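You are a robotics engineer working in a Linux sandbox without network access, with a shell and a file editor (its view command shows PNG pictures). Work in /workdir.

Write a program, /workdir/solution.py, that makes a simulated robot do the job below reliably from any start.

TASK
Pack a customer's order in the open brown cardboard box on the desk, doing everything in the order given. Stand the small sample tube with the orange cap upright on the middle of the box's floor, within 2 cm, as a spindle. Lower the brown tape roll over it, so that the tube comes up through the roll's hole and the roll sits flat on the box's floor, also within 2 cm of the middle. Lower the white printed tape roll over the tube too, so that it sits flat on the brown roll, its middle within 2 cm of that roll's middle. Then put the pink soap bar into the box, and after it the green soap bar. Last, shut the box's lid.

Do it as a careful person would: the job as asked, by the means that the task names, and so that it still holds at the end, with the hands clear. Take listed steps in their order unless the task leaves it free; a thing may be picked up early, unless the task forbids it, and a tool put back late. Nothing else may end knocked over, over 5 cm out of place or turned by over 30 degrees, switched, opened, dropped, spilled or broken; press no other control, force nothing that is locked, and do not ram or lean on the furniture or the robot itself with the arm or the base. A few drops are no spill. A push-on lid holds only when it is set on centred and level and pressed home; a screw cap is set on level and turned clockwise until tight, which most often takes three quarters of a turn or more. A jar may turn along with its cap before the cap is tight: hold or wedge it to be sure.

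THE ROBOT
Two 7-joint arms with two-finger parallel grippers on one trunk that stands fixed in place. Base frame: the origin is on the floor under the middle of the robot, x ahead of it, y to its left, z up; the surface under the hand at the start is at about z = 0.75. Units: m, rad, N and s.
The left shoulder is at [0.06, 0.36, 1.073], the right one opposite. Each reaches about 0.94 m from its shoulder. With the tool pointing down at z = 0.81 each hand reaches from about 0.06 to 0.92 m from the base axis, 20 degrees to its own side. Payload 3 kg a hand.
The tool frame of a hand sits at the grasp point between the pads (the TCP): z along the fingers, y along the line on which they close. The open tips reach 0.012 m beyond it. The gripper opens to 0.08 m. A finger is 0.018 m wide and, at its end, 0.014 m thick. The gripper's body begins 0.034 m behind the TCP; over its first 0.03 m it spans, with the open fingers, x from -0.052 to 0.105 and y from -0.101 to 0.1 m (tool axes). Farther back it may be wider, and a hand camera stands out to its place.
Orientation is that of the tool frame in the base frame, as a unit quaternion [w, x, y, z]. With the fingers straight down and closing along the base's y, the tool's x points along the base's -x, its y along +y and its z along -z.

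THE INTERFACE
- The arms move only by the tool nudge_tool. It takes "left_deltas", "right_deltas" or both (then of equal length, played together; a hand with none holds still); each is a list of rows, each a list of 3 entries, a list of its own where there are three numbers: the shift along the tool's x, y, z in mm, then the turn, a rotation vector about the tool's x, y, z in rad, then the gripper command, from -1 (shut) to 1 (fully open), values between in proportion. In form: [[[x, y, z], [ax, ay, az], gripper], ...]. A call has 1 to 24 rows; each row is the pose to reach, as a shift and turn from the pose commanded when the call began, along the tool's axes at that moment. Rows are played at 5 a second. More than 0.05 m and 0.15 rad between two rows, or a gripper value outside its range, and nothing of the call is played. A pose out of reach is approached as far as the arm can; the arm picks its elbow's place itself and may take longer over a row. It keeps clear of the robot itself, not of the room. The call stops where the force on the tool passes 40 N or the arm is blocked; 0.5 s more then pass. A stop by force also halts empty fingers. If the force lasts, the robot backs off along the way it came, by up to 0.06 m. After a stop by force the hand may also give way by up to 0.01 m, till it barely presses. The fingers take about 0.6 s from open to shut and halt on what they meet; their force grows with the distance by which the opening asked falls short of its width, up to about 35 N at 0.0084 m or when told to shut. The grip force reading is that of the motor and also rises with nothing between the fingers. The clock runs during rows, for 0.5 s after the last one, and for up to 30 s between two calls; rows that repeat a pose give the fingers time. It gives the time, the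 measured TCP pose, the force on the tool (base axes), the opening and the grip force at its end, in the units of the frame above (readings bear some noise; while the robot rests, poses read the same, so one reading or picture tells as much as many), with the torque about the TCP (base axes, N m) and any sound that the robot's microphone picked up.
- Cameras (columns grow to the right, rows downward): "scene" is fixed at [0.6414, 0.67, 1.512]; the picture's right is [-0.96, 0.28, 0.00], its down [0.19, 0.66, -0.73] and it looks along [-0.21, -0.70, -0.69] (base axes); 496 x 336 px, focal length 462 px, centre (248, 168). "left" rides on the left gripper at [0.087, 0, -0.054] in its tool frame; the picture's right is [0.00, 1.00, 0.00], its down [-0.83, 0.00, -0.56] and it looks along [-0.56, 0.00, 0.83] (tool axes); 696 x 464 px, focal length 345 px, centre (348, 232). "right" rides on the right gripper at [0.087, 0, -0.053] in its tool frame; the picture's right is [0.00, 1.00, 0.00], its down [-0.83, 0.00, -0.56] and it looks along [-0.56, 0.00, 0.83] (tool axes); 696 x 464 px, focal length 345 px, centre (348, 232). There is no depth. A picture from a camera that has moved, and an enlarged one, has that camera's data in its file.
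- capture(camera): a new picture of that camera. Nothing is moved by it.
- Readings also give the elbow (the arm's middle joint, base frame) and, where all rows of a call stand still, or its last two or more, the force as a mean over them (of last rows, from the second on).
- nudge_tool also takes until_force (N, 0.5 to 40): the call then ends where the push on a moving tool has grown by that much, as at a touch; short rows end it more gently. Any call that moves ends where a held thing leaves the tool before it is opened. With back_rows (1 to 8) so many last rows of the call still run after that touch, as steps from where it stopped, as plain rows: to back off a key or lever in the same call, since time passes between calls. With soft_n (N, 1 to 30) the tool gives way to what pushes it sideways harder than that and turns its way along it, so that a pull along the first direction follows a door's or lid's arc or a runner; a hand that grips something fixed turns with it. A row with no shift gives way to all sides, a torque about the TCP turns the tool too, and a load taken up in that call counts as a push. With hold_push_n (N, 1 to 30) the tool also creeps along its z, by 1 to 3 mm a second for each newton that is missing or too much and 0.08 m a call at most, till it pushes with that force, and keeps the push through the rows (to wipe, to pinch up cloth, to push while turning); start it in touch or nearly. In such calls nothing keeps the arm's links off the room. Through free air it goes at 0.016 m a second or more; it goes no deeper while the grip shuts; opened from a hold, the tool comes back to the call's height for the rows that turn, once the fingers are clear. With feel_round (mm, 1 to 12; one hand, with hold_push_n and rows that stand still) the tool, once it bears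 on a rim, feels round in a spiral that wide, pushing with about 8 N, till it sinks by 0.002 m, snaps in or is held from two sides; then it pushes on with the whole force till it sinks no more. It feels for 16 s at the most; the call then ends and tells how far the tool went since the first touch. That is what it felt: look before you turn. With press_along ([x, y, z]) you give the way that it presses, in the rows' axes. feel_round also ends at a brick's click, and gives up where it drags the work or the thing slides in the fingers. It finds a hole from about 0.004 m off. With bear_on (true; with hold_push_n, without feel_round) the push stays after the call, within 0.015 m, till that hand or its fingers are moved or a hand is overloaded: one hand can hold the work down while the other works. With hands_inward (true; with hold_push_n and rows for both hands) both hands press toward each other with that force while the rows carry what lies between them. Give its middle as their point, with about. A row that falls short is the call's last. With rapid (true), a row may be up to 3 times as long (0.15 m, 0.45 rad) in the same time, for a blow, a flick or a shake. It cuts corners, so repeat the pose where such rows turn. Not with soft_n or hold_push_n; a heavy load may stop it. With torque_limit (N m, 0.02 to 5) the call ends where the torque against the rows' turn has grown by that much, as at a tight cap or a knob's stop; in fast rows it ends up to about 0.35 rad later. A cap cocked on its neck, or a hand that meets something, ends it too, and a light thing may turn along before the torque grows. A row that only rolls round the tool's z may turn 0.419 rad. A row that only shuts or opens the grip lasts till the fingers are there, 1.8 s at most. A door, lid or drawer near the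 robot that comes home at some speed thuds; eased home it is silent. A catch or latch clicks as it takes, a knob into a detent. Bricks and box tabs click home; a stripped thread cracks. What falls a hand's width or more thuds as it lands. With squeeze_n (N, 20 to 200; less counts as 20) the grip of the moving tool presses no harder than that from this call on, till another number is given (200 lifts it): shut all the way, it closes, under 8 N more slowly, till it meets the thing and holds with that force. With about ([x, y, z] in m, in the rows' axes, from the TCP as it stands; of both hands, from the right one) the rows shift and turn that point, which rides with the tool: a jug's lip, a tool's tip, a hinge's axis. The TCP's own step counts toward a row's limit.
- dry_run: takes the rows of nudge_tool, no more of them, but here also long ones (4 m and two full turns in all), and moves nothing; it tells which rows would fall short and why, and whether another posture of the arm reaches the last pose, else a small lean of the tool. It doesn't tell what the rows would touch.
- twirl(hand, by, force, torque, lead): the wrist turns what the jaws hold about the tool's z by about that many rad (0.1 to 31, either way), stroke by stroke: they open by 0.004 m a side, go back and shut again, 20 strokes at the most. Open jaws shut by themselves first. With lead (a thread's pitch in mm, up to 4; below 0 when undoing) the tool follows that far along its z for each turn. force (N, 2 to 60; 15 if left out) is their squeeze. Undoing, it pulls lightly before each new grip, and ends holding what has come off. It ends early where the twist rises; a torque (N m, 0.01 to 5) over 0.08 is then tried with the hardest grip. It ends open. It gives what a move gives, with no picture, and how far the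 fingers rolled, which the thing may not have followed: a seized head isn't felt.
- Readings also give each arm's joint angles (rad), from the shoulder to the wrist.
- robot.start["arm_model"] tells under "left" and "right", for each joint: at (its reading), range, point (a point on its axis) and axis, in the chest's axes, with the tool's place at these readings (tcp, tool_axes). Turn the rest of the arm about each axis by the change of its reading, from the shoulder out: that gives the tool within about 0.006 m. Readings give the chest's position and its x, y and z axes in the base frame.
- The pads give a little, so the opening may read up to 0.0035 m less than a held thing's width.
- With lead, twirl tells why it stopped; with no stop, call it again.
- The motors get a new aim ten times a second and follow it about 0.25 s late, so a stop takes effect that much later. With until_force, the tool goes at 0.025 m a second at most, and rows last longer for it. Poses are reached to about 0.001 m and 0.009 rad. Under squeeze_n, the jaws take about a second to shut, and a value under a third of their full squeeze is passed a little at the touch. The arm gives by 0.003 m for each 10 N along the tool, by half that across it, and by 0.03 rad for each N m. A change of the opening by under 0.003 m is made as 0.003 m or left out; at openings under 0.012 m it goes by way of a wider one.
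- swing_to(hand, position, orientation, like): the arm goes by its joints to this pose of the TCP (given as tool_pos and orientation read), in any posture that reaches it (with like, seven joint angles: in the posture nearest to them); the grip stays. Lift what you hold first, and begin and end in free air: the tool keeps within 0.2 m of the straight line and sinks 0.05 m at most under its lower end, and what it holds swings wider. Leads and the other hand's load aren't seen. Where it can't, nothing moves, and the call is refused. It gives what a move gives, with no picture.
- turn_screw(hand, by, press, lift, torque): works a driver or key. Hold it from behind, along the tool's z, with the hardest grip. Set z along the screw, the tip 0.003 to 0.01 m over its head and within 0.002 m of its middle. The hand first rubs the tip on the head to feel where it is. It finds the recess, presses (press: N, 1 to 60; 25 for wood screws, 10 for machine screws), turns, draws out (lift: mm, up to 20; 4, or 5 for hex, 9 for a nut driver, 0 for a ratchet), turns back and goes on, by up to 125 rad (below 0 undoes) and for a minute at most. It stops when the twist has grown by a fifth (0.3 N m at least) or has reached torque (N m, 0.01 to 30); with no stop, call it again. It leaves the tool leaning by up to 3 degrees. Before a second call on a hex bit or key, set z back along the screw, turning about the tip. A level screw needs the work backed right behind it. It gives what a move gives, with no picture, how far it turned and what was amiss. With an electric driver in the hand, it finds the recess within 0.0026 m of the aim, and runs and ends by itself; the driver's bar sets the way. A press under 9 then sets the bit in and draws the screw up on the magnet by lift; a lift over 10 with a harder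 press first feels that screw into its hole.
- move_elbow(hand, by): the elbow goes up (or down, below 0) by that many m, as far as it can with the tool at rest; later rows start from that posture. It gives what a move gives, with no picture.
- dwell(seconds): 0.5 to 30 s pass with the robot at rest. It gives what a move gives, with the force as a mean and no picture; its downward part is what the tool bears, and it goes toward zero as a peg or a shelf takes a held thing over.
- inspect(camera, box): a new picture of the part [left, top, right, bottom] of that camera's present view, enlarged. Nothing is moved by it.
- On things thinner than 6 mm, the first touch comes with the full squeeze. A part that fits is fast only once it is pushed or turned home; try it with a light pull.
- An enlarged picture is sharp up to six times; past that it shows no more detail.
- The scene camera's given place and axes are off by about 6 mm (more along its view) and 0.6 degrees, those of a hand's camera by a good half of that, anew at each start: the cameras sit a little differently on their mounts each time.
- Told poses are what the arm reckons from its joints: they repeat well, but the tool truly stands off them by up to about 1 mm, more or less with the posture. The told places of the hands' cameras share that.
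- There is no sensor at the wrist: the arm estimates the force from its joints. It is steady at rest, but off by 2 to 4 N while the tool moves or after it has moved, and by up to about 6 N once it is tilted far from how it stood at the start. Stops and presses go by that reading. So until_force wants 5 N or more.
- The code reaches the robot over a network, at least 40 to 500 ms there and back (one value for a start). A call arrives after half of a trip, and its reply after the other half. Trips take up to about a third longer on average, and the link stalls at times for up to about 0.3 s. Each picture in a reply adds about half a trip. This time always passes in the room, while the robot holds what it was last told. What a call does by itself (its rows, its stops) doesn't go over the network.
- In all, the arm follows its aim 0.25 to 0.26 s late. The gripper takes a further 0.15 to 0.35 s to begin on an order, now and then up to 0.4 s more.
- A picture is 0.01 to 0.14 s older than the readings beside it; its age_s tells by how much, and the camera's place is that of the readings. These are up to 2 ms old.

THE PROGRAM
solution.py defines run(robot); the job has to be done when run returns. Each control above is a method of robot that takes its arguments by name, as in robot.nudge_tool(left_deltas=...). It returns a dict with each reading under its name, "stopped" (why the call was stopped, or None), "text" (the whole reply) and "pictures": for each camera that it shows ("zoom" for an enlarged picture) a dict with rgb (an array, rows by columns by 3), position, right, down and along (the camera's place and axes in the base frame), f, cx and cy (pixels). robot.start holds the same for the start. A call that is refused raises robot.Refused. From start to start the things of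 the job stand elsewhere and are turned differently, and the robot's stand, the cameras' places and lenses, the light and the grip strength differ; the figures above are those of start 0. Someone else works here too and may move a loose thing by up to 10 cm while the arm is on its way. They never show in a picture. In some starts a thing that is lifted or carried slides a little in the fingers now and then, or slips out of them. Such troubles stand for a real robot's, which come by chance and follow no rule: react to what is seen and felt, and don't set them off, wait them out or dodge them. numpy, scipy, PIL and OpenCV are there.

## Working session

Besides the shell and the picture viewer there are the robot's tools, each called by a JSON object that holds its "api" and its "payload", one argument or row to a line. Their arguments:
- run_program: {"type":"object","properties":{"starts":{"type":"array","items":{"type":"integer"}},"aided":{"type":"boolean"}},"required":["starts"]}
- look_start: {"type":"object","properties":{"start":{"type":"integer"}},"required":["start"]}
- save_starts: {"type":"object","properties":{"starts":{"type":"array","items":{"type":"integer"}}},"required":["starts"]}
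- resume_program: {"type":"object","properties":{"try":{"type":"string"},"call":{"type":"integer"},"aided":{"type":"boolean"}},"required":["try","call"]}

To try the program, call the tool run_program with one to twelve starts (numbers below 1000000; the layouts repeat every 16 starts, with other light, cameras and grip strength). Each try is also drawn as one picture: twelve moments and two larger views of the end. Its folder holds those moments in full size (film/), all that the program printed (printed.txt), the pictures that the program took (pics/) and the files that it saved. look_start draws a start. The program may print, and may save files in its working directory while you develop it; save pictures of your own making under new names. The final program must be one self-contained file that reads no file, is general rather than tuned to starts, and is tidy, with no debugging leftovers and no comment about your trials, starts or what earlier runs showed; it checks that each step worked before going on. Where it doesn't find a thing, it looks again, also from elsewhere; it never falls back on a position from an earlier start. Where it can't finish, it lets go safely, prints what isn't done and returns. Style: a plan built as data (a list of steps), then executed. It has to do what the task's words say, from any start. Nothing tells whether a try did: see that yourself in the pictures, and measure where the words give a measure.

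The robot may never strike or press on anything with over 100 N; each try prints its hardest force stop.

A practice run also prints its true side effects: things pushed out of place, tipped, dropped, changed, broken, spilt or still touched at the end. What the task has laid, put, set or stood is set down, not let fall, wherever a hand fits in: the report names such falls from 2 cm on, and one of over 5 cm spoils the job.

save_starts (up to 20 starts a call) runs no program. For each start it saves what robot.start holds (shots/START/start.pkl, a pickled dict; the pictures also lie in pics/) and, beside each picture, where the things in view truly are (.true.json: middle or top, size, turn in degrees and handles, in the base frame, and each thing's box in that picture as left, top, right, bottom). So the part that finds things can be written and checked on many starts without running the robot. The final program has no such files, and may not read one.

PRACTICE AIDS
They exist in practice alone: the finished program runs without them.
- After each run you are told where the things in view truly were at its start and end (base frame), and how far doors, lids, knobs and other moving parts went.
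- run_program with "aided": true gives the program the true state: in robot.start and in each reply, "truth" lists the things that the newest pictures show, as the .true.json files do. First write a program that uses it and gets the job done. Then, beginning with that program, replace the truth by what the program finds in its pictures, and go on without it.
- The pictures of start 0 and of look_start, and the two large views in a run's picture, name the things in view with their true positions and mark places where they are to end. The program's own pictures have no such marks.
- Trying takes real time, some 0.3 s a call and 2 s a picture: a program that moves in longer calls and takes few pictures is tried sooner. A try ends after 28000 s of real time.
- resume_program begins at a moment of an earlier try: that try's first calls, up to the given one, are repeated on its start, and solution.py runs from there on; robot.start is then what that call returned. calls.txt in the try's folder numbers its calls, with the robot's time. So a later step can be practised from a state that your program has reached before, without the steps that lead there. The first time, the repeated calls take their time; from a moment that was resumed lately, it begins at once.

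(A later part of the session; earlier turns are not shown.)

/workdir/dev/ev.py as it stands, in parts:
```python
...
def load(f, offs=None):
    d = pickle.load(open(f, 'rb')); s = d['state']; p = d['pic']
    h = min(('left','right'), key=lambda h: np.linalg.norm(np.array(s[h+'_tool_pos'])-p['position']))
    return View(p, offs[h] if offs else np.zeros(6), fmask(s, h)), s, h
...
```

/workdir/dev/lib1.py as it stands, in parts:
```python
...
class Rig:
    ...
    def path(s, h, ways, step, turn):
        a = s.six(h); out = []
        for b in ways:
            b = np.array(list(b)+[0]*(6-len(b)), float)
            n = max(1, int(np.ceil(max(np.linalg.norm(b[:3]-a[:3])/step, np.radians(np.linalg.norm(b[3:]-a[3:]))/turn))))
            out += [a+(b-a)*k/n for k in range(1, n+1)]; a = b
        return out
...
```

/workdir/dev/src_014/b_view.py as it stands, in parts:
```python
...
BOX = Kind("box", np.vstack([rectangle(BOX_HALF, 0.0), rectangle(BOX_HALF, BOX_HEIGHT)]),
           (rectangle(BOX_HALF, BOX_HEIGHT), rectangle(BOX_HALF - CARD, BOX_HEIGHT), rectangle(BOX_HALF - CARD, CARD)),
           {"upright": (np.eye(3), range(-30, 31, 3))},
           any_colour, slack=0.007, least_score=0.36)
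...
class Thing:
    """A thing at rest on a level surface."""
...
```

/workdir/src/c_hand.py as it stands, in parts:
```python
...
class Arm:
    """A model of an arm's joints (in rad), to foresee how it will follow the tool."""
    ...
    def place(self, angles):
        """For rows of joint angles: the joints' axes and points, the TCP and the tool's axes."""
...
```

View /workdir/runs/015_start38/film.png

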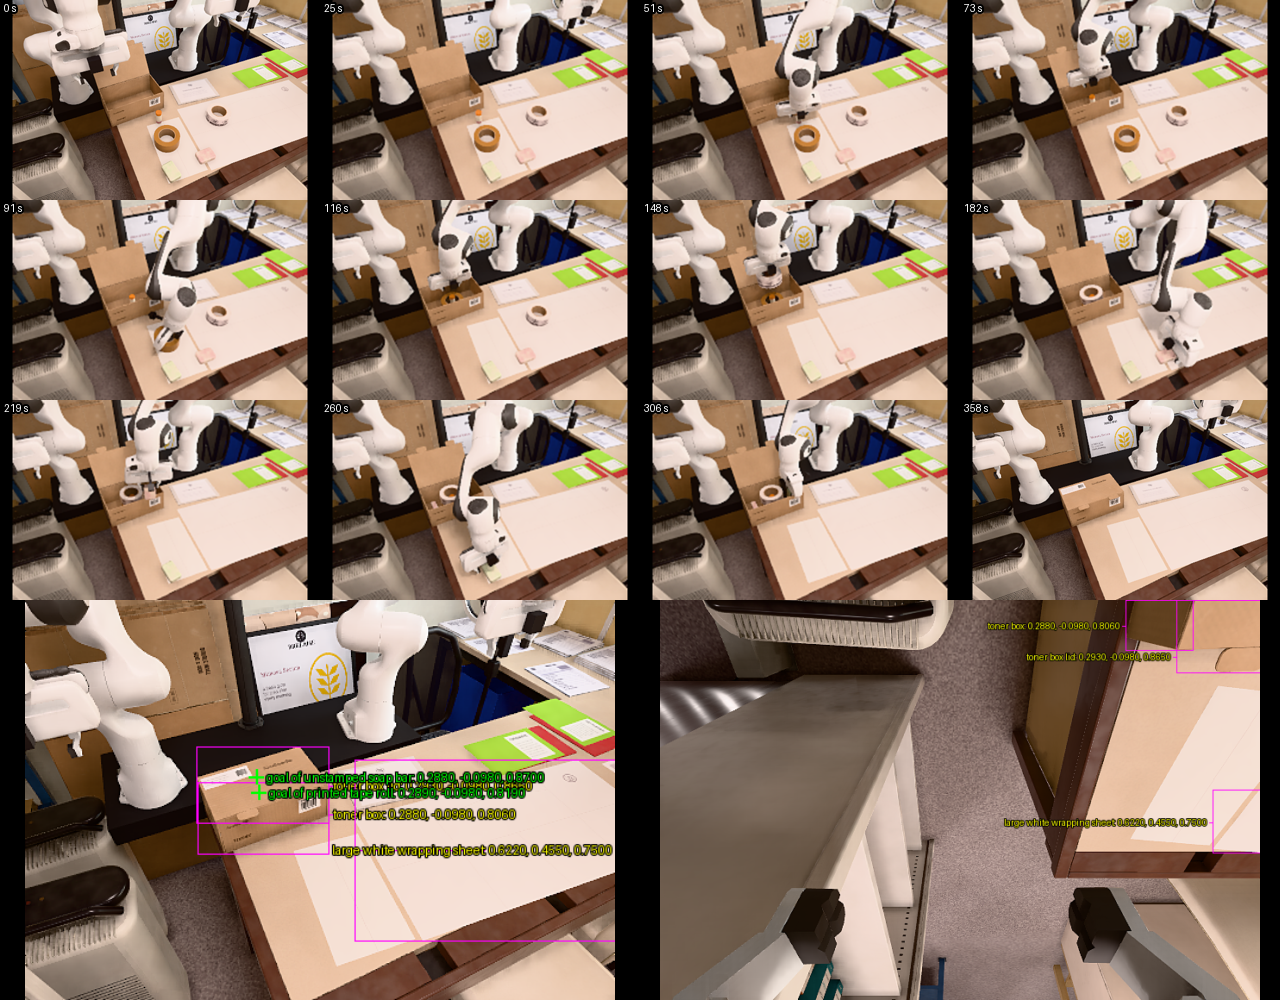

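{"api": "run_program", "payload": {
  "starts": [44,45,46,47,48,49,50,51,52,53,54,55],
  "aided": true
}}

```text
start 44: the program ran to its end; ended at 328 s after 161 calls; force stops 0; side effects: none; picture: runs/016_start44/film.png
truly, at the start (base frame, m): emulsion sample tube middle [0.507, 0.07, 0.788], turned 86.0 degrees; brown tape roll middle [0.577, -0.088, 0.774], turned -54.0 degrees; printed tape roll middle [0.507, 0.193, 0.774], turned -157.0 degrees; unstamped soap bar middle [0.725, 0.078, 0.762], turned -30.0 degrees; toner box middle [0.288, -0.098, 0.806], turned 92.0 degrees; unstamped soap bar middle [0.75, -0.038, 0.762], turned 172.0 degrees; toner box lid middle [0.157, -0.102, 0.94], turned to 120.0 degrees (shut 0.0, open 130.0)
truly, at the end (base frame, m): toner box middle [0.288, -0.098, 0.806], turned 92.0 degrees; toner box lid middle [0.293, -0.098, 0.865], turned to -0.0 degrees (shut 0.0, open 130.0); large white wrapping sheet middle [0.622, 0.455, 0.75], its own corners [[0.766, 0.069, 0.75], [0.837, 0.806, 0.75], [0.478, 0.84, 0.751], [0.407, 0.104, 0.75]], 100% lying open
truly, parts that move: toner box lid turns from 0 (shut) to 130 (open) degrees: 120 at the start, -0 to 120 on the way, -0 at the end

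END done=6 t=328 cpu=68

start 45: the program ran to its end; ended at 390 s after 187 calls; force stops 0; side effects: none; picture: runs/016_start45/film.png
truly, at the start (base frame, m): emulsion sample tube middle [0.564, -0.073, 0.788], turned -74.0 degrees; toner box top [0.288, -0.098, 0.754], turned 92.0 degrees; brown tape roll middle [0.462, -0.064, 0.774], turned -11.0 degrees; printed tape roll middle [0.513, 0.242, 0.774], turned -27.0 degrees; unstamped soap bar middle [0.733, 0.144, 0.762], turned 179.0 degrees; toner box middle [0.288, -0.098, 0.806], turned 92.0 degrees; unstamped soap bar middle [0.684, -0.032, 0.762], turned -28.0 degrees; toner box lid middle [0.157, -0.102, 0.94], turned to 120.0 degrees (shut 0.0, open 130.0)
truly, at the end (base frame, m): toner box middle [0.288, -0.098, 0.806], turned 92.0 degrees; toner box lid middle [0.293, -0.097, 0.865], turned to -0.0 degrees (shut 0.0, open 130.0); large white wrapping sheet middle [0.622, 0.455, 0.75], its own corners [[0.766, 0.07, 0.75], [0.836, 0.806, 0.75], [0.478, 0.841, 0.751], [0.407, 0.104, 0.75]], 100% lying open
truly, parts that move: toner box lid turns from 0 (shut) to 130 (open) degrees: 120 at the start, -0 to 120.1 on the way, -0 at the end
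Trouble with 'put the green soap bar into the box': the green soap bar slipped out of the fingers.
END done=6 t=390 cpu=78

start 46: the program ran to its end; ended at 412 s after 161 calls; force stops 0; side effects: none; picture: runs/016_start46/film.png
truly, at the start (base frame, m): emulsion sample tube middle [0.542, 0.029, 0.788], turned -58.0 degrees; toner box top [0.288, -0.098, 0.754], turned 92.0 degrees; brown tape roll middle [0.549, -0.093, 0.774], turned -166.0 degrees; printed tape roll middle [0.542, 0.258, 0.774], turned 91.0 degrees; unstamped soap bar middle [0.714, 0.076, 0.762], turned -141.0 degrees; toner box middle [0.288, -0.098, 0.806], turned 92.0 degrees; unstamped soap bar middle [0.711, -0.094, 0.762], turned 124.0 degrees; toner box lid middle [0.157, -0.102, 0.94], turned to 120.0 degrees (shut 0.0, open 130.0)
truly, at the end (base frame, m): toner box middle [0.288, -0.098, 0.806], turned 92.0 degrees; toner box lid middle [0.293, -0.097, 0.865], turned to -0.0 degrees (shut 0.0, open 130.0); large white wrapping sheet middle [0.622, 0.455, 0.75], its own corners [[0.766, 0.07, 0.75], [0.837, 0.806, 0.75], [0.478, 0.841, 0.751], [0.407, 0.104, 0.75]], 100% lying open
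truly, parts that move: toner box lid turns from 0 (shut) to 130 (open) degrees: 120 at the start, -0 to 120.1 on the way, -0 at the end

END done=6 t=412 cpu=71

start 47: the program ran to its end; ended at 347 s after 166 calls; force stops 0; side effects: none; picture: runs/016_start47/film.png
truly, at the start (base frame, m): emulsion sample tube middle [0.641, -0.068, 0.788], turned 138.0 degrees; brown tape roll middle [0.474, -0.08, 0.774], turned -47.0 degrees; printed tape roll middle [0.528, 0.37, 0.774], turned 97.0 degrees; unstamped soap bar middle [0.536, 0.193, 0.762], turned -141.0 degrees; toner box middle [0.288, -0.098, 0.806], turned 92.0 degrees; unstamped soap bar middle [0.715, -0.032, 0.762], turned 96.0 degrees; toner box lid middle [0.157, -0.102, 0.94], turned to 120.0 degrees (shut 0.0, open 130.0)
truly, at the end (base frame, m): toner box middle [0.288, -0.098, 0.806], turned 92.0 degrees; toner box lid middle [0.293, -0.098, 0.865], turned to -0.0 degrees (shut 0.0, open 130.0); large white wrapping sheet middle [0.622, 0.455, 0.75], its own corners [[0.766, 0.07, 0.75], [0.836, 0.806, 0.75], [0.478, 0.841, 0.751], [0.407, 0.104, 0.75]], 100% lying open
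truly, parts that move: toner box lid turns from 0 (shut) to 130 (open) degrees: 120 at the start, -0 to 120.1 on the way, -0 at the end

END done=6 t=346 cpu=69

start 48: the program ran to its end; ended at 413 s after 212 calls; force stops 0; side effects: none; picture: runs/016_start48/film.png
truly, at the start (base frame, m): emulsion sample tube middle [0.667, 0.027, 0.788], turned 167.0 degrees; toner box top [0.288, -0.098, 0.754], turned 92.0 degrees; brown tape roll middle [0.513, -0.053, 0.774], turned -69.0 degrees; printed tape roll middle [0.502, 0.195, 0.774], turned 122.0 degrees; unstamped soap bar middle [0.69, 0.119, 0.762], turned 119.0 degrees; toner box middle [0.288, -0.098, 0.806], turned 92.0 degrees; unstamped soap bar middle [0.71, -0.086, 0.762], turned 162.0 degrees; toner box lid middle [0.157, -0.102, 0.94], turned to 120.0 degrees (shut 0.0, open 130.0)
truly, at the end (base frame, m): toner box middle [0.288, -0.098, 0.806], turned 92.0 degrees; toner box lid middle [0.293, -0.098, 0.865], turned to -0.0 degrees (shut 0.0, open 130.0); large white wrapping sheet middle [0.622, 0.455, 0.75], its own corners [[0.766, 0.069, 0.75], [0.837, 0.806, 0.75], [0.478, 0.84, 0.751], [0.407, 0.104, 0.75]], 100% lying open
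truly, parts that move: toner box lid turns from 0 (shut) to 130 (open) degrees: 120 at the start, -0 to 120 on the way, -0 at the end; top desk pedestal drawer slides from 0 (shut) to 425 (open) mm: 0 at the start, 0 to 0 on the way, 0 at the end; middle desk pedestal drawer slides from 0 (shut) to 425 (open) mm: 0 at the start, 0 to 0 on the way, 0 at the end
Trouble with 'put the green soap bar into the box': the green soap bar slipped out of the fingers.
Trouble with 'put the green soap bar into the box': the green soap bar slipped out of the fingers.
END done=6 t=413 cpu=89

start 49: the program ran to its end; ended at 377 s after 166 calls; force stops 0; side effects: none; picture: runs/016_start49/film.png
truly, at the start (base frame, m): emulsion sample tube middle [0.486, 0.077, 0.788], turned -59.0 degrees; brown tape roll middle [0.527, -0.077, 0.774], turned 46.0 degrees; printed tape roll middle [0.523, 0.227, 0.774], turned -76.0 degrees; unstamped soap bar middle [0.675, 0.102, 0.762], turned -152.0 degrees; toner box middle [0.288, -0.098, 0.806], turned 92.0 degrees; unstamped soap bar middle [0.679, -0.086, 0.762], turned -2.0 degrees; toner box lid middle [0.157, -0.102, 0.94], turned to 120.0 degrees (shut 0.0, open 130.0)
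truly, at the end (base frame, m): toner box middle [0.288, -0.098, 0.806], turned 92.0 degrees; toner box lid middle [0.293, -0.098, 0.865], turned to -0.0 degrees (shut 0.0, open 130.0); large white wrapping sheet middle [0.622, 0.455, 0.75], its own corners [[0.766, 0.069, 0.75], [0.837, 0.806, 0.75], [0.478, 0.84, 0.751], [0.407, 0.104, 0.75]], 100% lying open
truly, parts that move: toner box lid turns from 0 (shut) to 130 (open) degrees: 120 at the start, -0 to 120 on the way, -0 at the end

END done=6 t=377 cpu=68

start 50: the program ran to its end; ended at 328 s after 162 calls; force stops 0; side effects: none; picture: runs/016_start50/film.png
truly, at the start (base frame, m): emulsion sample tube middle [0.457, 0.075, 0.788], turned 124.0 degrees; toner box top [0.288, -0.098, 0.754], turned 92.0 degrees; brown tape roll middle [0.629, -0.08, 0.774], turned 2.0 degrees; printed tape roll middle [0.496, 0.195, 0.774], turned 176.0 degrees; unstamped soap bar middle [0.729, 0.145, 0.762], turned 2.0 degrees; toner box middle [0.288, -0.098, 0.806], turned 92.0 degrees; unstamped soap bar middle [0.745, -0.089, 0.762], turned 112.0 degrees; toner box lid middle [0.157, -0.102, 0.94], turned to 120.0 degrees (shut 0.0, open 130.0)
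truly, at the end (base frame, m): toner box middle [0.288, -0.098, 0.806], turned 92.0 degrees; toner box lid middle [0.293, -0.098, 0.865], turned to -0.0 degrees (shut 0.0, open 130.0); large white wrapping sheet middle [0.622, 0.455, 0.75], its own corners [[0.766, 0.069, 0.75], [0.837, 0.806, 0.75], [0.478, 0.84, 0.751], [0.407, 0.104, 0.75]], 100% lying open
truly, parts that move: toner box lid turns from 0 (shut) to 130 (open) degrees: 120 at the start, -0 to 120.1 on the way, -0 at the end; top desk pedestal drawer slides from 0 (shut) to 425 (open) mm: 0 at the start, 0 to 0 on the way, 0 at the end

END done=6 t=328 cpu=75

start 51: the program ran to its end; ended at 488 s after 237 calls; force stops 0; side effects: none; picture: runs/016_start51/film.png
truly, at the start (base frame, m): emulsion sample tube middle [0.623, 0.071, 0.788], turned -80.0 degrees; toner box top [0.313, -0.032, 0.754], turned 90.0 degrees; brown tape roll middle [0.508, -0.048, 0.774], turned 173.0 degrees; printed tape roll middle [0.516, 0.296, 0.774], turned -20.0 degrees; unstamped soap bar middle [0.722, 0.086, 0.762], turned 122.0 degrees; toner box middle [0.313, -0.032, 0.806], turned 90.0 degrees; unstamped soap bar middle [0.701, -0.094, 0.762], turned 179.0 degrees; toner box lid middle [0.182, -0.032, 0.94], turned to 120.0 degrees (shut 0.0, open 130.0)
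truly, at the end (base frame, m): emulsion sample tube middle [0.3, -0.031, 0.791], turned -37.0 degrees; brown tape roll middle [0.298, -0.032, 0.778], turned 156.0 degrees; printed tape roll middle [0.306, -0.034, 0.826], turned -7.0 degrees; unstamped soap bar middle [0.622, 0.069, 0.788], turned 71.0 degrees; toner box middle [0.294, -0.031, 0.806], turned 88.0 degrees; unstamped soap bar middle [0.701, -0.094, 0.762], turned 179.0 degrees; toner box lid middle [0.163, -0.027, 0.94], turned to 120.1 degrees (shut 0.0, open 130.0); large white wrapping sheet middle [0.622, 0.455, 0.75], its own corners [[0.766, 0.07, 0.75], [0.836, 0.806, 0.75], [0.478, 0.841, 0.751], [0.407, 0.104, 0.75]], 100% lying open
truly, parts that move: toner box lid turns from 0 (shut) to 130 (open) degrees: 120 at the start, 120 to 120.1 on the way, 120.1 at the end
Trouble with 'put the pink soap bar into the box': the left hand was stopped: stopped in row 6 (left hand): the arm was blocked (forearm on something outside); the commanded pose is now the measured one.
Trouble with 'put the pink soap bar into the box': the left hand was stopped: stopped in row 5 (left hand): the arm was blocked (forearm on something outside); the commanded pose is now the measured one.
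Trouble with 'put the pink soap bar into the box': the left hand was stopped: stopped in row 7 (left hand): the arm was blocked (forearm on something outside); the commanded pose is now the measured one.
Trouble with 'put the pink soap bar into the box': the left hand was stopped: stopped in row 7 (left hand): the arm was blocked (forearm on something outside); the commanded pose is now the measured one.
Trouble with 'put the pink soap bar into the box': the left hand was stopped: stopped in row 8 (left hand): the arm was blocked (forearm on something outside); the commanded pose is now the measured one.
Trouble with 'put the pink soap bar into the box': the box has been moved.
Not done: put the pink soap bar into the box.
Not done: put the green soap bar into the box.
Not done: shut the lid.
END done=3 t=488 cpu=103

start 52: the program ran to its end; ended at 383 s after 187 calls; force stops 0; side effects: none; picture: runs/016_start52/film.png
truly, at the start (base frame, m): emulsion sample tube middle [0.559, 0.042, 0.788], turned 135.0 degrees; brown tape roll middle [0.535, -0.092, 0.774], turned 72.0 degrees; printed tape roll middle [0.533, 0.176, 0.774], turned -78.0 degrees; unstamped soap bar middle [0.731, 0.146, 0.762], turned 168.0 degrees; toner box middle [0.349, -0.142, 0.806], turned 93.0 degrees; unstamped soap bar middle [0.712, -0.11, 0.762], turned 73.0 degrees; toner box lid middle [0.218, -0.148, 0.94], turned to 120.0 degrees (shut 0.0, open 130.0)
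truly, at the end (base frame, m): toner box middle [0.349, -0.142, 0.806], turned 93.0 degrees; toner box lid middle [0.354, -0.142, 0.865], turned to -0.0 degrees (shut 0.0, open 130.0)
truly, parts that move: toner box lid turns from 0 (shut) to 130 (open) degrees: 120 at the start, -0 to 120.1 on the way, -0 at the end
Trouble with 'put the pink soap bar into the box': the pink soap bar slipped out of the fingers.
END done=6 t=383 cpu=79

start 53: the program ran to its end; ended at 410 s after 163 calls; force stops 0; side effects: none; picture: runs/016_start53/film.png
truly, at the start (base frame, m): emulsion sample tube middle [0.469, -0.086, 0.788], turned -175.0 degrees; toner box top [0.336, -0.139, 0.754], turned 93.0 degrees; brown tape roll middle [0.58, -0.032, 0.774], turned 126.0 degrees; printed tape roll middle [0.51, 0.329, 0.774], turned -153.0 degrees; unstamped soap bar middle [0.726, 0.083, 0.762], turned 121.0 degrees; toner box middle [0.336, -0.139, 0.806], turned 93.0 degrees; unstamped soap bar middle [0.733, -0.032, 0.762], turned 46.0 degrees; toner box lid middle [0.205, -0.146, 0.94], turned to 120.0 degrees (shut 0.0, open 130.0)
truly, at the end (base frame, m): toner box middle [0.336, -0.139, 0.806], turned 93.0 degrees; toner box lid middle [0.341, -0.138, 0.865], turned to -0.0 degrees (shut 0.0, open 130.0); large white wrapping sheet middle [0.622, 0.455, 0.75], its own corners [[0.766, 0.07, 0.75], [0.837, 0.806, 0.75], [0.478, 0.841, 0.751], [0.407, 0.104, 0.75]], 100% lying open
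truly, parts that move: toner box lid turns from 0 (shut) to 130 (open) degrees: 120 at the start, -0 to 120.1 on the way, -0 at the end

END done=6 t=409 cpu=70

start 54: the program ran to its end; ended at 360 s after 165 calls; force stops 0; side effects: none; picture: runs/016_start54/film.png
truly, at the start (base frame, m): emulsion sample tube middle [0.447, -0.019, 0.788], turned -106.0 degrees; brown tape roll middle [0.565, -0.033, 0.774], turned 30.0 degrees; printed tape roll middle [0.544, 0.261, 0.774], turned -14.0 degrees; unstamped soap bar middle [0.705, 0.079, 0.762], turned -93.0 degrees; toner box middle [0.288, -0.098, 0.806], turned 92.0 degrees; unstamped soap bar middle [0.707, -0.083, 0.762], turned 6.0 degrees; toner box lid middle [0.157, -0.102, 0.94], turned to 120.0 degrees (shut 0.0, open 130.0)
truly, at the end (base frame, m): toner box middle [0.288, -0.098, 0.806], turned 92.0 degrees; toner box lid middle [0.293, -0.098, 0.865], turned to -0.0 degrees (shut 0.0, open 130.0); large white wrapping sheet middle [0.622, 0.455, 0.75], its own corners [[0.766, 0.069, 0.75], [0.837, 0.806, 0.75], [0.478, 0.841, 0.751], [0.407, 0.104, 0.75]], 100% lying open
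truly, parts that move: toner box lid turns from 0 (shut) to 130 (open) degrees: 120 at the start, -0 to 120.1 on the way, -0 at the end

END done=6 t=360 cpu=74

start 55: the program ran to its end; ended at 353 s after 168 calls; force stops 0; side effects: none; picture: runs/016_start55/film.png
truly, at the start (base frame, m): emulsion sample tube middle [0.575, 0.075, 0.788], turned -162.0 degrees; toner box top [0.317, -0.053, 0.754], turned 88.0 degrees; brown tape roll middle [0.57, -0.034, 0.774], turned 15.0 degrees; printed tape roll middle [0.526, 0.305, 0.774], turned -89.0 degrees; unstamped soap bar middle [0.713, 0.086, 0.762], turned 110.0 degrees; toner box middle [0.317, -0.053, 0.806], turned 88.0 degrees; unstamped soap bar middle [0.741, -0.047, 0.762], turned 59.0 degrees; toner box lid middle [0.186, -0.049, 0.94], turned to 120.0 degrees (shut 0.0, open 130.0); large white wrapping sheet middle [0.622, 0.455, 0.75], its own corners [[0.766, 0.069, 0.75], [0.837, 0.806, 0.75], [0.478, 0.841, 0.751], [0.407, 0.104, 0.75]], 100% lying open
truly, at the end (base frame, m): toner box middle [0.317, -0.053, 0.806], turned 88.0 degrees; toner box lid middle [0.322, -0.053, 0.865], turned to -0.0 degrees (shut 0.0, open 130.0); large white wrapping sheet middle [0.622, 0.455, 0.75], its own corners [[0.766, 0.07, 0.75], [0.837, 0.806, 0.75], [0.478, 0.841, 0.751], [0.407, 0.104, 0.75]], 100% lying open
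truly, parts that move: toner box lid turns from 0 (shut) to 130 (open) degrees: 120 at the start, -0 to 120.1 on the way, -0 at the end

END done=6 t=353 cpu=69
```

```bash
cd /workdir; sed -n '/white tape roll onto/,$p' runs/016_start51/log.txt | cut -c1-190; ls runs/016_start51 runs/016_start51/film
```

```text
Done: lower the white tape roll onto the brown one.
  [161] way pink  left grip [0.708 0.107 0.768] -57/-15 -> [0.62  0.064 0.814] -120/75 cpu 1.6
    v15 pink  lyi r=0.008 s=0.69 [0.722 0.085] yaw 122 err [-0.2 -0.6] z [0.75, 0.774] tilt 0
    v15 pink  lyi r=0.110 s=0.69 [0.722 0.085] yaw 122 err [-0.2 -0.6] z [0.75, 0.774] tilt 0
  [170] way pink  left grip [0.708 0.107 0.768] -58/-15 -> [0.62  0.064 0.814] -120/75 cpu 1.5
    [181] l [0.7081 0.107  0.7686] w=0.0521 F=[0.2, -2.4, 0.7]  
    [182] l [0.7081 0.1071 0.7686] w=0.0521 F=[0.1, -2.4, 0.6]  
    [192] l [0.6249 0.0625 0.827 ] w=0.0521 F=[0.1, -2.4, -1.6] stopped in row 6 (left hand): the arm was blo 
Trouble with 'put the pink soap bar into the box': the left hand was stopped: stopped in row 6 (left hand): the arm was blocked (forearm on something outside); the commanded pose is now the 
    [200] l [0.7084 0.1071 0.7687] w=0.0521 F=[0.5, -3.3, 0.8] stopped in row 7 (left hand): the force on th 
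    [202] l [0.7084 0.1073 0.7688] w=0.0629 F=[-1.4, -3.0, -0.4]  
    v16 box upr r=0.130 s=0.61 [ 0.312 -0.033] yaw 0 err [-0.3 -0.7] z [0.75, 0.863] tilt 0
    v17 box upr r=0.130 s=0.56 [ 0.312 -0.033] yaw 0 err [-0.5 -0.6] z [0.75, 0.863] tilt 0
  [212] way pink  left grip [0.708 0.107 0.768] -58/-15 -> [0.62  0.064 0.814] -120/75 cpu 1.6
    v18 pink  lyi r=0.008 s=0.71 [0.722 0.085] yaw 123 err [-0.3 -1.2] z [0.75, 0.774] tilt 0
    v18 pink  lyi r=0.110 s=0.71 [0.722 0.085] yaw 123 err [-0.3 -1.2] z [0.75, 0.774] tilt 0
  [220] way pink  left grip [0.708 0.107 0.768] -57/-15 -> [0.62  0.064 0.814] -120/75 cpu 1.5
    [231] l [0.7082 0.1068 0.7676] w=0.0523 F=[-1.1, -1.9, 1.1]  
    [232] l [0.7082 0.1068 0.7679] w=0.0523 F=[-0.9, -1.6, 1.5]  
    [242] l [0.6259 0.0629 0.8273] w=0.0521 F=[-0.5, -2.4, -1.6] stopped in row 5 (left hand): the arm was blo 
Trouble with 'put the pink soap bar into the box': the left hand was stopped: stopped in row 5 (left hand): the arm was blocked (forearm on something outside); the commanded pose is now the 
    [250] l [0.7084 0.1068 0.7676] w=0.0521 F=[-0.7, -2.5, -0.1] stopped in row 6 (left hand): the force on th 
    [252] l [0.7084 0.1068 0.7676] w=0.0631 F=[-0.9, -2.5, -0.5]  
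    v19 box upr r=0.130 s=0.60 [ 0.311 -0.033] yaw 0 err [ 0.1 -0.5] z [0.75, 0.863] tilt 0
    v20 box upr r=0.130 s=0.61 [ 0.311 -0.033] yaw 0 err [ 0.2 -0.6] z [0.75, 0.863] tilt 0
  [261] way pink  left grip [0.708 0.107 0.768] -57/-15 -> [0.62  0.064 0.814] -120/75 cpu 0.7
    v21 pink  lyi r=0.008 s=0.73 [0.722 0.085] yaw 122 err [-0.2 -0.1] z [0.75, 0.774] tilt 0
    v21 pink  lyi r=0.110 s=0.73 [0.722 0.085] yaw 122 err [-0.2 -0.1] z [0.75, 0.774] tilt 0
  [266] way pink  left grip [0.708 0.107 0.768] -58/-15 -> [0.62  0.064 0.814] -120/75 cpu 0.8
    [276] l [0.7078 0.1069 0.7677] w=0.0521 F=[1.0, -2.4, 0.1]  
    [277] l [0.7078 0.1069 0.7679] w=0.0521 F=[-1.0, -1.9, -0.2]  
    [287] l [0.625  0.0623 0.8251] w=0.0521 F=[-1.0, -2.0, -1.7] stopped in row 7 (left hand): the arm was blo 
Trouble with 'put the pink soap bar into the box': the left hand was stopped: stopped in row 7 (left hand): the arm was blocked (forearm on something outside); the commanded pose is now the 
    [295] l [0.7079 0.1065 0.7677] w=0.0521 F=[-0.5, -1.8, -0.4] stopped in row 6 (left hand): the force on th 
    [297] l [0.7079 0.1065 0.7676] w=0.0629 F=[-0.4, -1.8, 0.2]  
    v22 box upr r=0.130 s=0.60 [ 0.309 -0.033] yaw 0 err [-0.2 -1. ] z [0.75, 0.863] tilt 0
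    v23 box upr r=0.130 s=0.57 [ 0.309 -0.033] yaw 0 err [-0.1 -0.9] z [0.75, 0.863] tilt 0
  [307] way pink  left grip [0.708 0.107 0.768] -58/-15 -> [0.62  0.064 0.814] -120/75 cpu 1.3
    v24 pink  lyi r=0.008 s=0.69 [0.722 0.084] yaw 123 err [ 0.2 -1.3] z [0.75, 0.774] tilt 0
    v24 pink  lyi r=0.110 s=0.69 [0.722 0.084] yaw 123 err [ 0.2 -1.3] z [0.75, 0.774] tilt 0
  [314] way pink  left grip [0.708 0.106 0.768] -57/-15 -> [0.62  0.064 0.814] -120/75 cpu 1.2
    [325] l [0.7081 0.1053 0.7684] w=0.0521 F=[-1.7, -3.5, 0.9]  
    [326] l [0.7081 0.1053 0.7685] w=0.0521 F=[-1.6, -3.6, 0.9]  
    [336] l [0.6249 0.0631 0.8231] w=0.0521 F=[-0.4, -2.5, -0.1] stopped in row 7 (left hand): the arm was blo 
Trouble with 'put the pink soap bar into the box': the left hand was stopped: stopped in row 7 (left hand): the arm was blocked (forearm on something outside); the commanded pose is now the 
    [344] l [0.7077 0.1051 0.7683] w=0.0521 F=[-1.0, -2.0, 1.3] stopped in row 6 (left hand): the force on th 
    [346] l [0.7076 0.1051 0.7683] w=0.0629 F=[-0.9, -2.0, 0.7]  
    v25 box upr r=0.130 s=0.57 [ 0.308 -0.033] yaw 0 err [-0.2 -1.1] z [0.75, 0.863] tilt 0
    v26 box upr r=0.130 s=0.58 [ 0.308 -0.033] yaw -0 err [-0.1 -0.9] z [0.75, 0.863] tilt 0
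  [356] way pink  left grip [0.708 0.106 0.768] -57/-15 -> [0.62  0.064 0.814] -120/75 cpu 1.3
    v27 pink  lyi r=0.008 s=0.75 [0.722 0.083] yaw 123 err [-0.3 -0.6] z [0.75, 0.774] tilt 0
    v27 pink  lyi r=0.110 s=0.75 [0.722 0.083] yaw 123 err [-0.3 -0.6] z [0.75, 0.774] tilt 0
  [363] way pink  left grip [0.707 0.105 0.768] -57/-15 -> [0.62  0.064 0.814] -120/75 cpu 1.2
    [374] l [0.7074 0.1051 0.7683] w=0.0521 F=[-0.6, -2.1, 2.6]  
    [375] l [0.7074 0.1051 0.7683] w=0.0521 F=[-0.6, -1.8, 2.5]  
    [385] l [0.6254 0.0614 0.8208] w=0.0521 F=[1.6, -2.8, -1.4] stopped in row 8 (left hand): the arm was blo 
Trouble with 'put the pink soap bar into the box': the left hand was stopped: stopped in row 8 (left hand): the arm was blocked (forearm on something outside); the commanded pose is now the 
    [394] l [0.7076 0.1052 0.7685] w=0.0521 F=[-1.5, -2.3, 1.9] stopped in row 6 (left hand): the force on th 
    [395] l [0.7075 0.1052 0.7684] w=0.0629 F=[-1.5, -2.5, 1.4]  
    v28 box upr r=0.130 s=0.60 [ 0.306 -0.033] yaw -0 err [-0.4 -0.8] z [0.75, 0.863] tilt 0
    v29 box upr r=0.130 s=0.60 [ 0.306 -0.033] yaw -0 err [-0.1 -0.8] z [0.75, 0.863] tilt 0
  [405] way pink  left grip [0.707 0.105 0.768] -57/-15 -> [0.62  0.064 0.814] -120/75 cpu 0.8
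    v30 pink  lyi r=0.008 s=0.75 [0.722 0.083] yaw 124 err [-0.2 -1.1] z [0.75, 0.774] tilt 0
    v30 pink  lyi r=0.110 s=0.75 [0.722 0.083] yaw 124 err [-0.2 -1.1] z [0.75, 0.774] tilt 0
  [411] way pink  left grip [0.707 0.104 0.768] -56/-15 -> [0.62  0.064 0.814] -120/75 cpu 0.9
    [421] l [0.7078 0.1042 0.7688] w=0.0521 F=[-1.3, -0.9, 1.7]  
    [422] l [0.7078 0.1039 0.7689] w=0.0521 F=[-0.5, -1.8, 1.2]  
    [432] l [0.6199 0.0632 0.812 ] w=0.0521 F=[1.5, -1.5, -0.3] stopped in row 7 (left hand): the force on th 
    [433] l [0.6195 0.0642 0.812 ] w=0.0629 F=[-1.7, -2.1, -1.0]  
  [436] way pink  left grip [0.623 0.069 0.823] -120/0 -> [ 0.324 -0.131  0.827] 90/0 cpu 0.3
    v31 green lyi r=0.008 s=0.53 [ 0.7   -0.093] yaw -2 err [-0.8  0.9] z [0.75, 0.774] tilt 0
    v31 green lyi r=0.110 s=0.53 [ 0.7   -0.093] yaw -2 err [-0.8  0.9] z [0.75, 0.774] tilt 0
    v31 pink  upr r=0.008 s=0.81 [0.622 0.069] yaw 60 err [-0.8 -0. ] z [0.75, 0.826] tilt 90
    v31 pink  upr r=0.110 s=0.67 [0.622 0.069] yaw 60 err [-0.9 -0. ] z [0.75, 0.826] tilt 90
  [440] way pink  left grip [0.622 0.069 0.823] -120/0 -> [ 0.324 -0.131  0.827] 90/0 cpu 0.3
    [449] l [0.6221 0.0693 0.8233] w=0.0516 F=[-0.3, -3.1, 1.9]  
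    [450] l [0.6221 0.0693 0.8233] w=0.0516 F=[-0.3, -3.0, 2.2]  
    v32 box upr r=0.110 s=0.62 [ 0.295 -0.031] yaw -2 err [0.5 0.1] z [0.75, 0.863] tilt 0
Trouble with 'put the pink soap bar into the box': the box has been moved.
    [470] l [0.6223 0.0682 0.8236] w=0.0516 F=[-0.6, -2.7, 2.3] stopped in row 6 (left hand): the force on th 
    [471] l [0.6223 0.0682 0.8236] w=0.0626 F=[-0.7, -2.8, 2.0]  
    v33 box upr r=0.130 s=0.59 [ 0.295 -0.032] yaw -2 err [ 0.6 -0.7] z [0.75, 0.863] tilt 0
    v34 box upr r=0.130 s=0.59 [ 0.294 -0.031] yaw -2 err [ 0.4 -0.4] z [0.75, 0.863] tilt 0
Not done: put the pink soap bar into the box.
Not done: put the green soap bar into the box.
Not done: shut the lid.
runs/016_start51:
arm.pkl
calls.txt
film
film.png
log.txt
pics
printed.txt
solution.py
v001.pkl
v002.pkl
v003.pkl
v004.pkl
v005.pkl
v006.pkl
v007.pkl
v008.pkl
v009.pkl
v010.pkl
v011.pkl
v012.pkl
v013.pkl
v014.pkl
v015.pkl
v016.pkl
v017.pkl
v018.pkl
v019.pkl
v020.pkl
v021.pkl
v022.pkl
v023.pkl
v024.pkl
v025.pkl
v026.pkl
v027.pkl
v028.pkl
v029.pkl
v030.pkl
v031.pkl
v032.pkl
v033.pkl
v034.pkl

runs/016_start51/film:
00_0s.png
01_33s.png
02_55s.png
03_87s.png
04_112s.png
05_144s.png
06_174s.png
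07_224s.png
08_278s.png
09_349s.png
10_411s.png
11_488s.png
```

View /workdir/runs/016_start51/film.png

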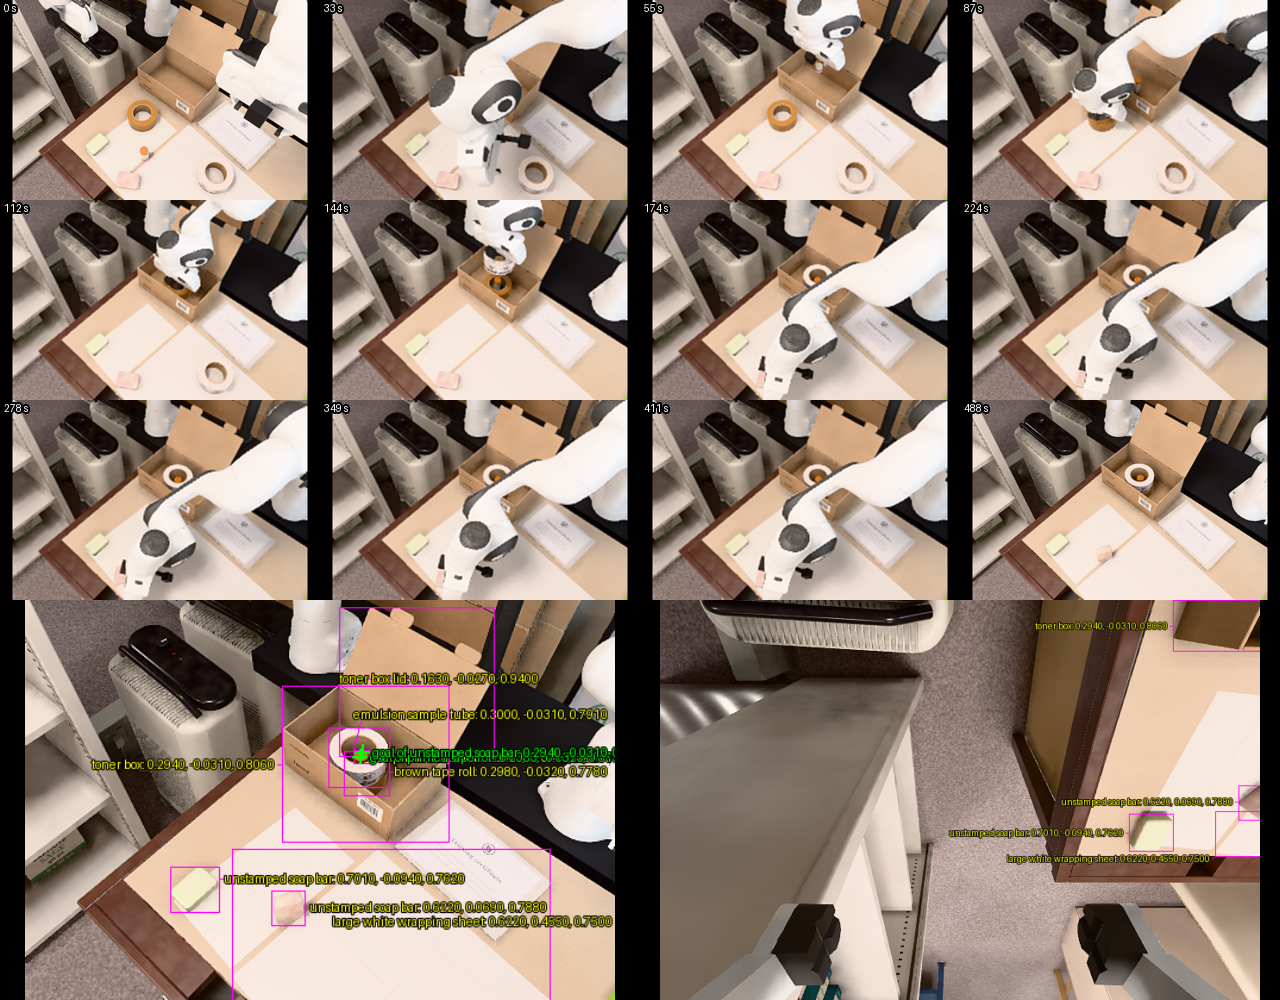

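```bash
cd /workdir; cat dev/ev.py | head -40; cat > /tmp/a.py <<'E'
import sys; sys.path.insert(0,'/workdir/dev')
from ev import *
np.set_printoptions(precision=3, suppress=True, linewidth=200)
st = pickle.load(open('/workdir/shots/3/start.pkl','rb'))
print(st['arm_model']['left'])
arm = Arm(st['arm_model']['left'], st['chest position'])
A = pickle.load(open('/workdir/runs/016_start51/arm.pkl','rb'))
box = Thing(BOX,'upright',np.array([0.313,-0.032]),0.0)
for a in A:
    if 186 < a['t'] < 193 or 425<a['t']<436:
        q = np.array(a['left_joint angles'])[None]
        ax, pt, tcp, R = arm.place(q)
        print(round(a['t']), q[0], 'tcp', tcp[0], a['left_tool_pos'])
        print('  pts', pt[0,3], pt[0,4], pt[0,5], pt[0,6], '\n  ax4', ax[0,3], 'ax5', ax[0,4], 'ax6', ax[0,5])
print(box.hull)
E
python3 /tmp/a.py
```

```text
import pickle, glob, sys, time, os
exec(''.join(open(f).read() for f in sorted(glob.glob('/workdir/src/*.py'))))
np.set_printoptions(precision=1, suppress=True, linewidth=200)
def q2R(q): return Rotation.from_quat([q[1], q[2], q[3], q[0]]).as_matrix()
def fmask(s, h):
    p, R, w = np.array(s[h+'_tool_pos']), q2R(s[h+'_orientation']), s[h+'_grip_width']/2
    out = []
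    for side in (1, -1):
        out.append(np.array([[x, side*(w+y), z] for x in (-0.0105, 0.0105) for y, z in ((0, 0.012), (0.015, 0.012), (0.026, -0.02), (0.026, -0.034), (0, -0.034))]) @ R.T + p)
    return out
def load(f, offs=None):
    d = pickle.load(open(f, 'rb')); s = d['state']; p = d['pic']
    h = min(('left','right'), key=lambda h: np.linalg.norm(np.array(s[h+'_tool_pos'])-p['position']))
    return View(p, offs[h] if offs else np.zeros(6), fmask(s, h)), s, h
def truth(s, kind):
    T = [t for t in s['truth'] if 'centre' in t]
    n = {'tube':'emulsion sample tube','brown tape roll':'brown tape roll','white tape roll':'printed tape roll','box':'toner box'}.get(kind.name)
    if n: r = [t for t in T if t['name']==n]
    else:
        r = [t for t in T if 'soap' in t['name']]; r = [r[0 if kind is PINK_SOAP else 1]] if len(r)==2 else [t for t in r if (t['centre'][1]>0.03)==(kind is PINK_SOAP)]
    return r[0] if r else None
def draw(view, things, name):
    im = cv2.resize(view.told['rgb'][..., ::-1], None, fx=2, fy=2)
    for e in view.edges[::2]: im[int(e[1]*2+1)%im.shape[0], int(e[0]*2+1)%im.shape[1]] = (255, 100, 0)
    for t in things:
        if t is None: continue
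        P, T = t.outline(view, 72); w, _ = view.match(P, T, 1.3)
        for q, a in zip(view.project(P), w): cv2.circle(im, (int(q[0]*2+1), int(q[1]*2+1)), 2, (0, 255, 0) if a > 0.4 else (0, 0, 255), -1)
    cv2.imwrite(name, im)
def desc(f, s, kind):
    t = truth(s, kind)
    if f is None: return 'None'
    if t is None: return f'{f.rest} s={f.score:.2f} (no truth)'
    dy = (f.yaw-(t['yaw']-(90 if kind is BOX else 0))+90) % 180-90
    return f"{f.rest[:3]} s={f.score:.2f} {(f.xy-t['centre'][:2])*1000}" + (f' {dy:.1f}' if kind in (BOX, PINK_SOAP, GREEN_SOAP) else '')
{'at': [0.06074, 0.00175, 0.08186, 1.79769, -0.00017, 1.34129, 0.14451], 'range': [[-2.86234, 2.86234], [-1.72788, 1.72788], [-2.86234, 2.86234], [0.10472, 3.03687], [-2.86234, 2.86234], [-0.57596, 3.12414], [-3.64774, 2.07694]], 'point': [[0.06, 0.36, 0.0], [0.06, 0.36, 0.0], [0.0605, 0.36, 0.316], [0.1422, 0.3482, 0.3159], [0.5309, 0.2924, 0.3092], [0.5309, 0.2924, 0.3092], [0.6181, 0.2799, 0.2023]], 'axis': [[0.0, 0.0, -1.0], [0.0607, 0.9982, 0.0], [-0.0017, 0.0001, -1.0], [0.1421, 0.9899, -0.0001], [-0.9641, 0.1384, 0.2266], [0.1421, 0.9898, 0.0001], [-0.0008, 0.0, 1.0]], 'slides': [False, False, False, False, False, False, False], 'tcp': [0.6182, 0.2799, 0.1023], 'tool_axes': [[-1.0, -0.0019, -0.0008], [-0.0019, 1.0, 0.0], [0.0008, 0.0, -1.0]]}
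187 [ 0.843  0.826 -0.065  1.613 -1.166  1.515 -0.681] tcp [0.621 0.064 0.869] [0.62, 0.0637, 0.8686]
  pts [0.256 0.148 1.227] [ 0.481 -0.067  0.988] [ 0.481 -0.067  0.988] [ 0.572 -0.02   0.895] 
  ax4 [0.716 0.697 0.048] ax5 [-0.477  0.438  0.762] ax6 [ 0.75  -0.248  0.613]
190 [ 0.836  0.909 -0.063  1.567 -1.161  1.489 -0.646] tcp [0.622 0.064 0.83 ] [0.6221, 0.0643, 0.8296]
  pts [0.265 0.141 1.202] [ 0.485 -0.067  0.952] [ 0.485 -0.067  0.952] [ 0.574 -0.02   0.856] 
  ax4 [0.715 0.698 0.05 ] ax5 [-0.46   0.415  0.785] ax6 [ 0.768 -0.257  0.586]
192 [ 0.834  0.92  -0.065  1.552 -1.159  1.484 -0.635] tcp [0.625 0.063 0.827] [0.6249, 0.0625, 0.827]
  pts [0.266 0.14  1.199] [ 0.488 -0.067  0.95 ] [ 0.488 -0.067  0.95 ] [ 0.577 -0.021  0.854] 
  ax4 [0.713 0.7   0.052] ax5 [-0.464  0.415  0.782] ax6 [ 0.767 -0.253  0.59 ]
427 [ 0.841  0.824 -0.063  1.618 -1.171  1.511 -0.681] tcp [0.621 0.064 0.869] [0.6206, 0.0638, 0.8686]
  pts [0.256 0.149 1.227] [ 0.481 -0.066  0.987] [ 0.481 -0.066  0.987] [ 0.572 -0.019  0.894] 
  ax4 [0.715 0.697 0.046] ax5 [-0.475  0.437  0.764] ax6 [ 0.75  -0.252  0.611]
430 [ 0.836  0.915 -0.061  1.567 -1.162  1.492 -0.646] tcp [0.62  0.064 0.826] [0.6206, 0.0646, 0.8263]
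  pts [0.265 0.14  1.2  ] [ 0.484 -0.067  0.948] [ 0.484 -0.067  0.948] [ 0.572 -0.019  0.852] 
  ax4 [0.716 0.697 0.048] ax5 [-0.455  0.413  0.789] ax6 [ 0.77  -0.261  0.582]
432 [ 0.836  0.949 -0.061  1.546 -1.162  1.485 -0.635] tcp [0.62  0.064 0.811] [0.6199, 0.0632, 0.812]
  pts [0.268 0.137 1.19 ] [ 0.484 -0.067  0.934] [ 0.484 -0.067  0.934] [ 0.572 -0.02   0.838] 
  ax4 [0.717 0.696 0.05 ] ax5 [-0.448  0.405  0.797] ax6 [ 0.775 -0.268  0.573]
433 [ 0.836  0.946 -0.061  1.552 -1.164  1.485 -0.634] tcp [0.619 0.065 0.812] [0.6195, 0.0642, 0.812]
  pts [0.268 0.137 1.191] [ 0.484 -0.067  0.934] [ 0.484 -0.067  0.934] [ 0.571 -0.019  0.838] 
  ax4 [0.717 0.696 0.049] ax5 [-0.447  0.404  0.798] ax6 [ 0.775 -0.271  0.571]
434 [ 0.84   0.897 -0.063  1.578 -1.162  1.494 -0.654] tcp [0.62  0.063 0.834] [0.6202, 0.0633, 0.8342]
  pts [0.263 0.141 1.206] [ 0.482 -0.067  0.956] [ 0.482 -0.067  0.956] [ 0.571 -0.02   0.86 ] 
  ax4 [0.717 0.695 0.049] ax5 [-0.459  0.417  0.784] ax6 [ 0.767 -0.26   0.587]
436 [ 0.846  0.754 -0.063  1.648 -1.162  1.525 -0.721] tcp [0.619 0.063 0.901] [0.6192, 0.0626, 0.9013]
  pts [0.247 0.157 1.247] [ 0.477 -0.066  1.019] [ 0.477 -0.066  1.019] [ 0.57  -0.021  0.928] 
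  ax4 [0.717 0.696 0.043] ax5 [-0.493  0.462  0.737] ax6 [ 0.738 -0.228  0.636]
[[ 0.398  0.11   0.75 ]
 [ 0.228  0.11   0.75 ]
 [ 0.228 -0.174  0.75 ]
 [ 0.398 -0.174  0.75 ]
 [ 0.398  0.11   0.863]
 [ 0.228  0.11   0.863]
 [ 0.228 -0.174  0.863]
 [ 0.398 -0.174  0.863]]
```

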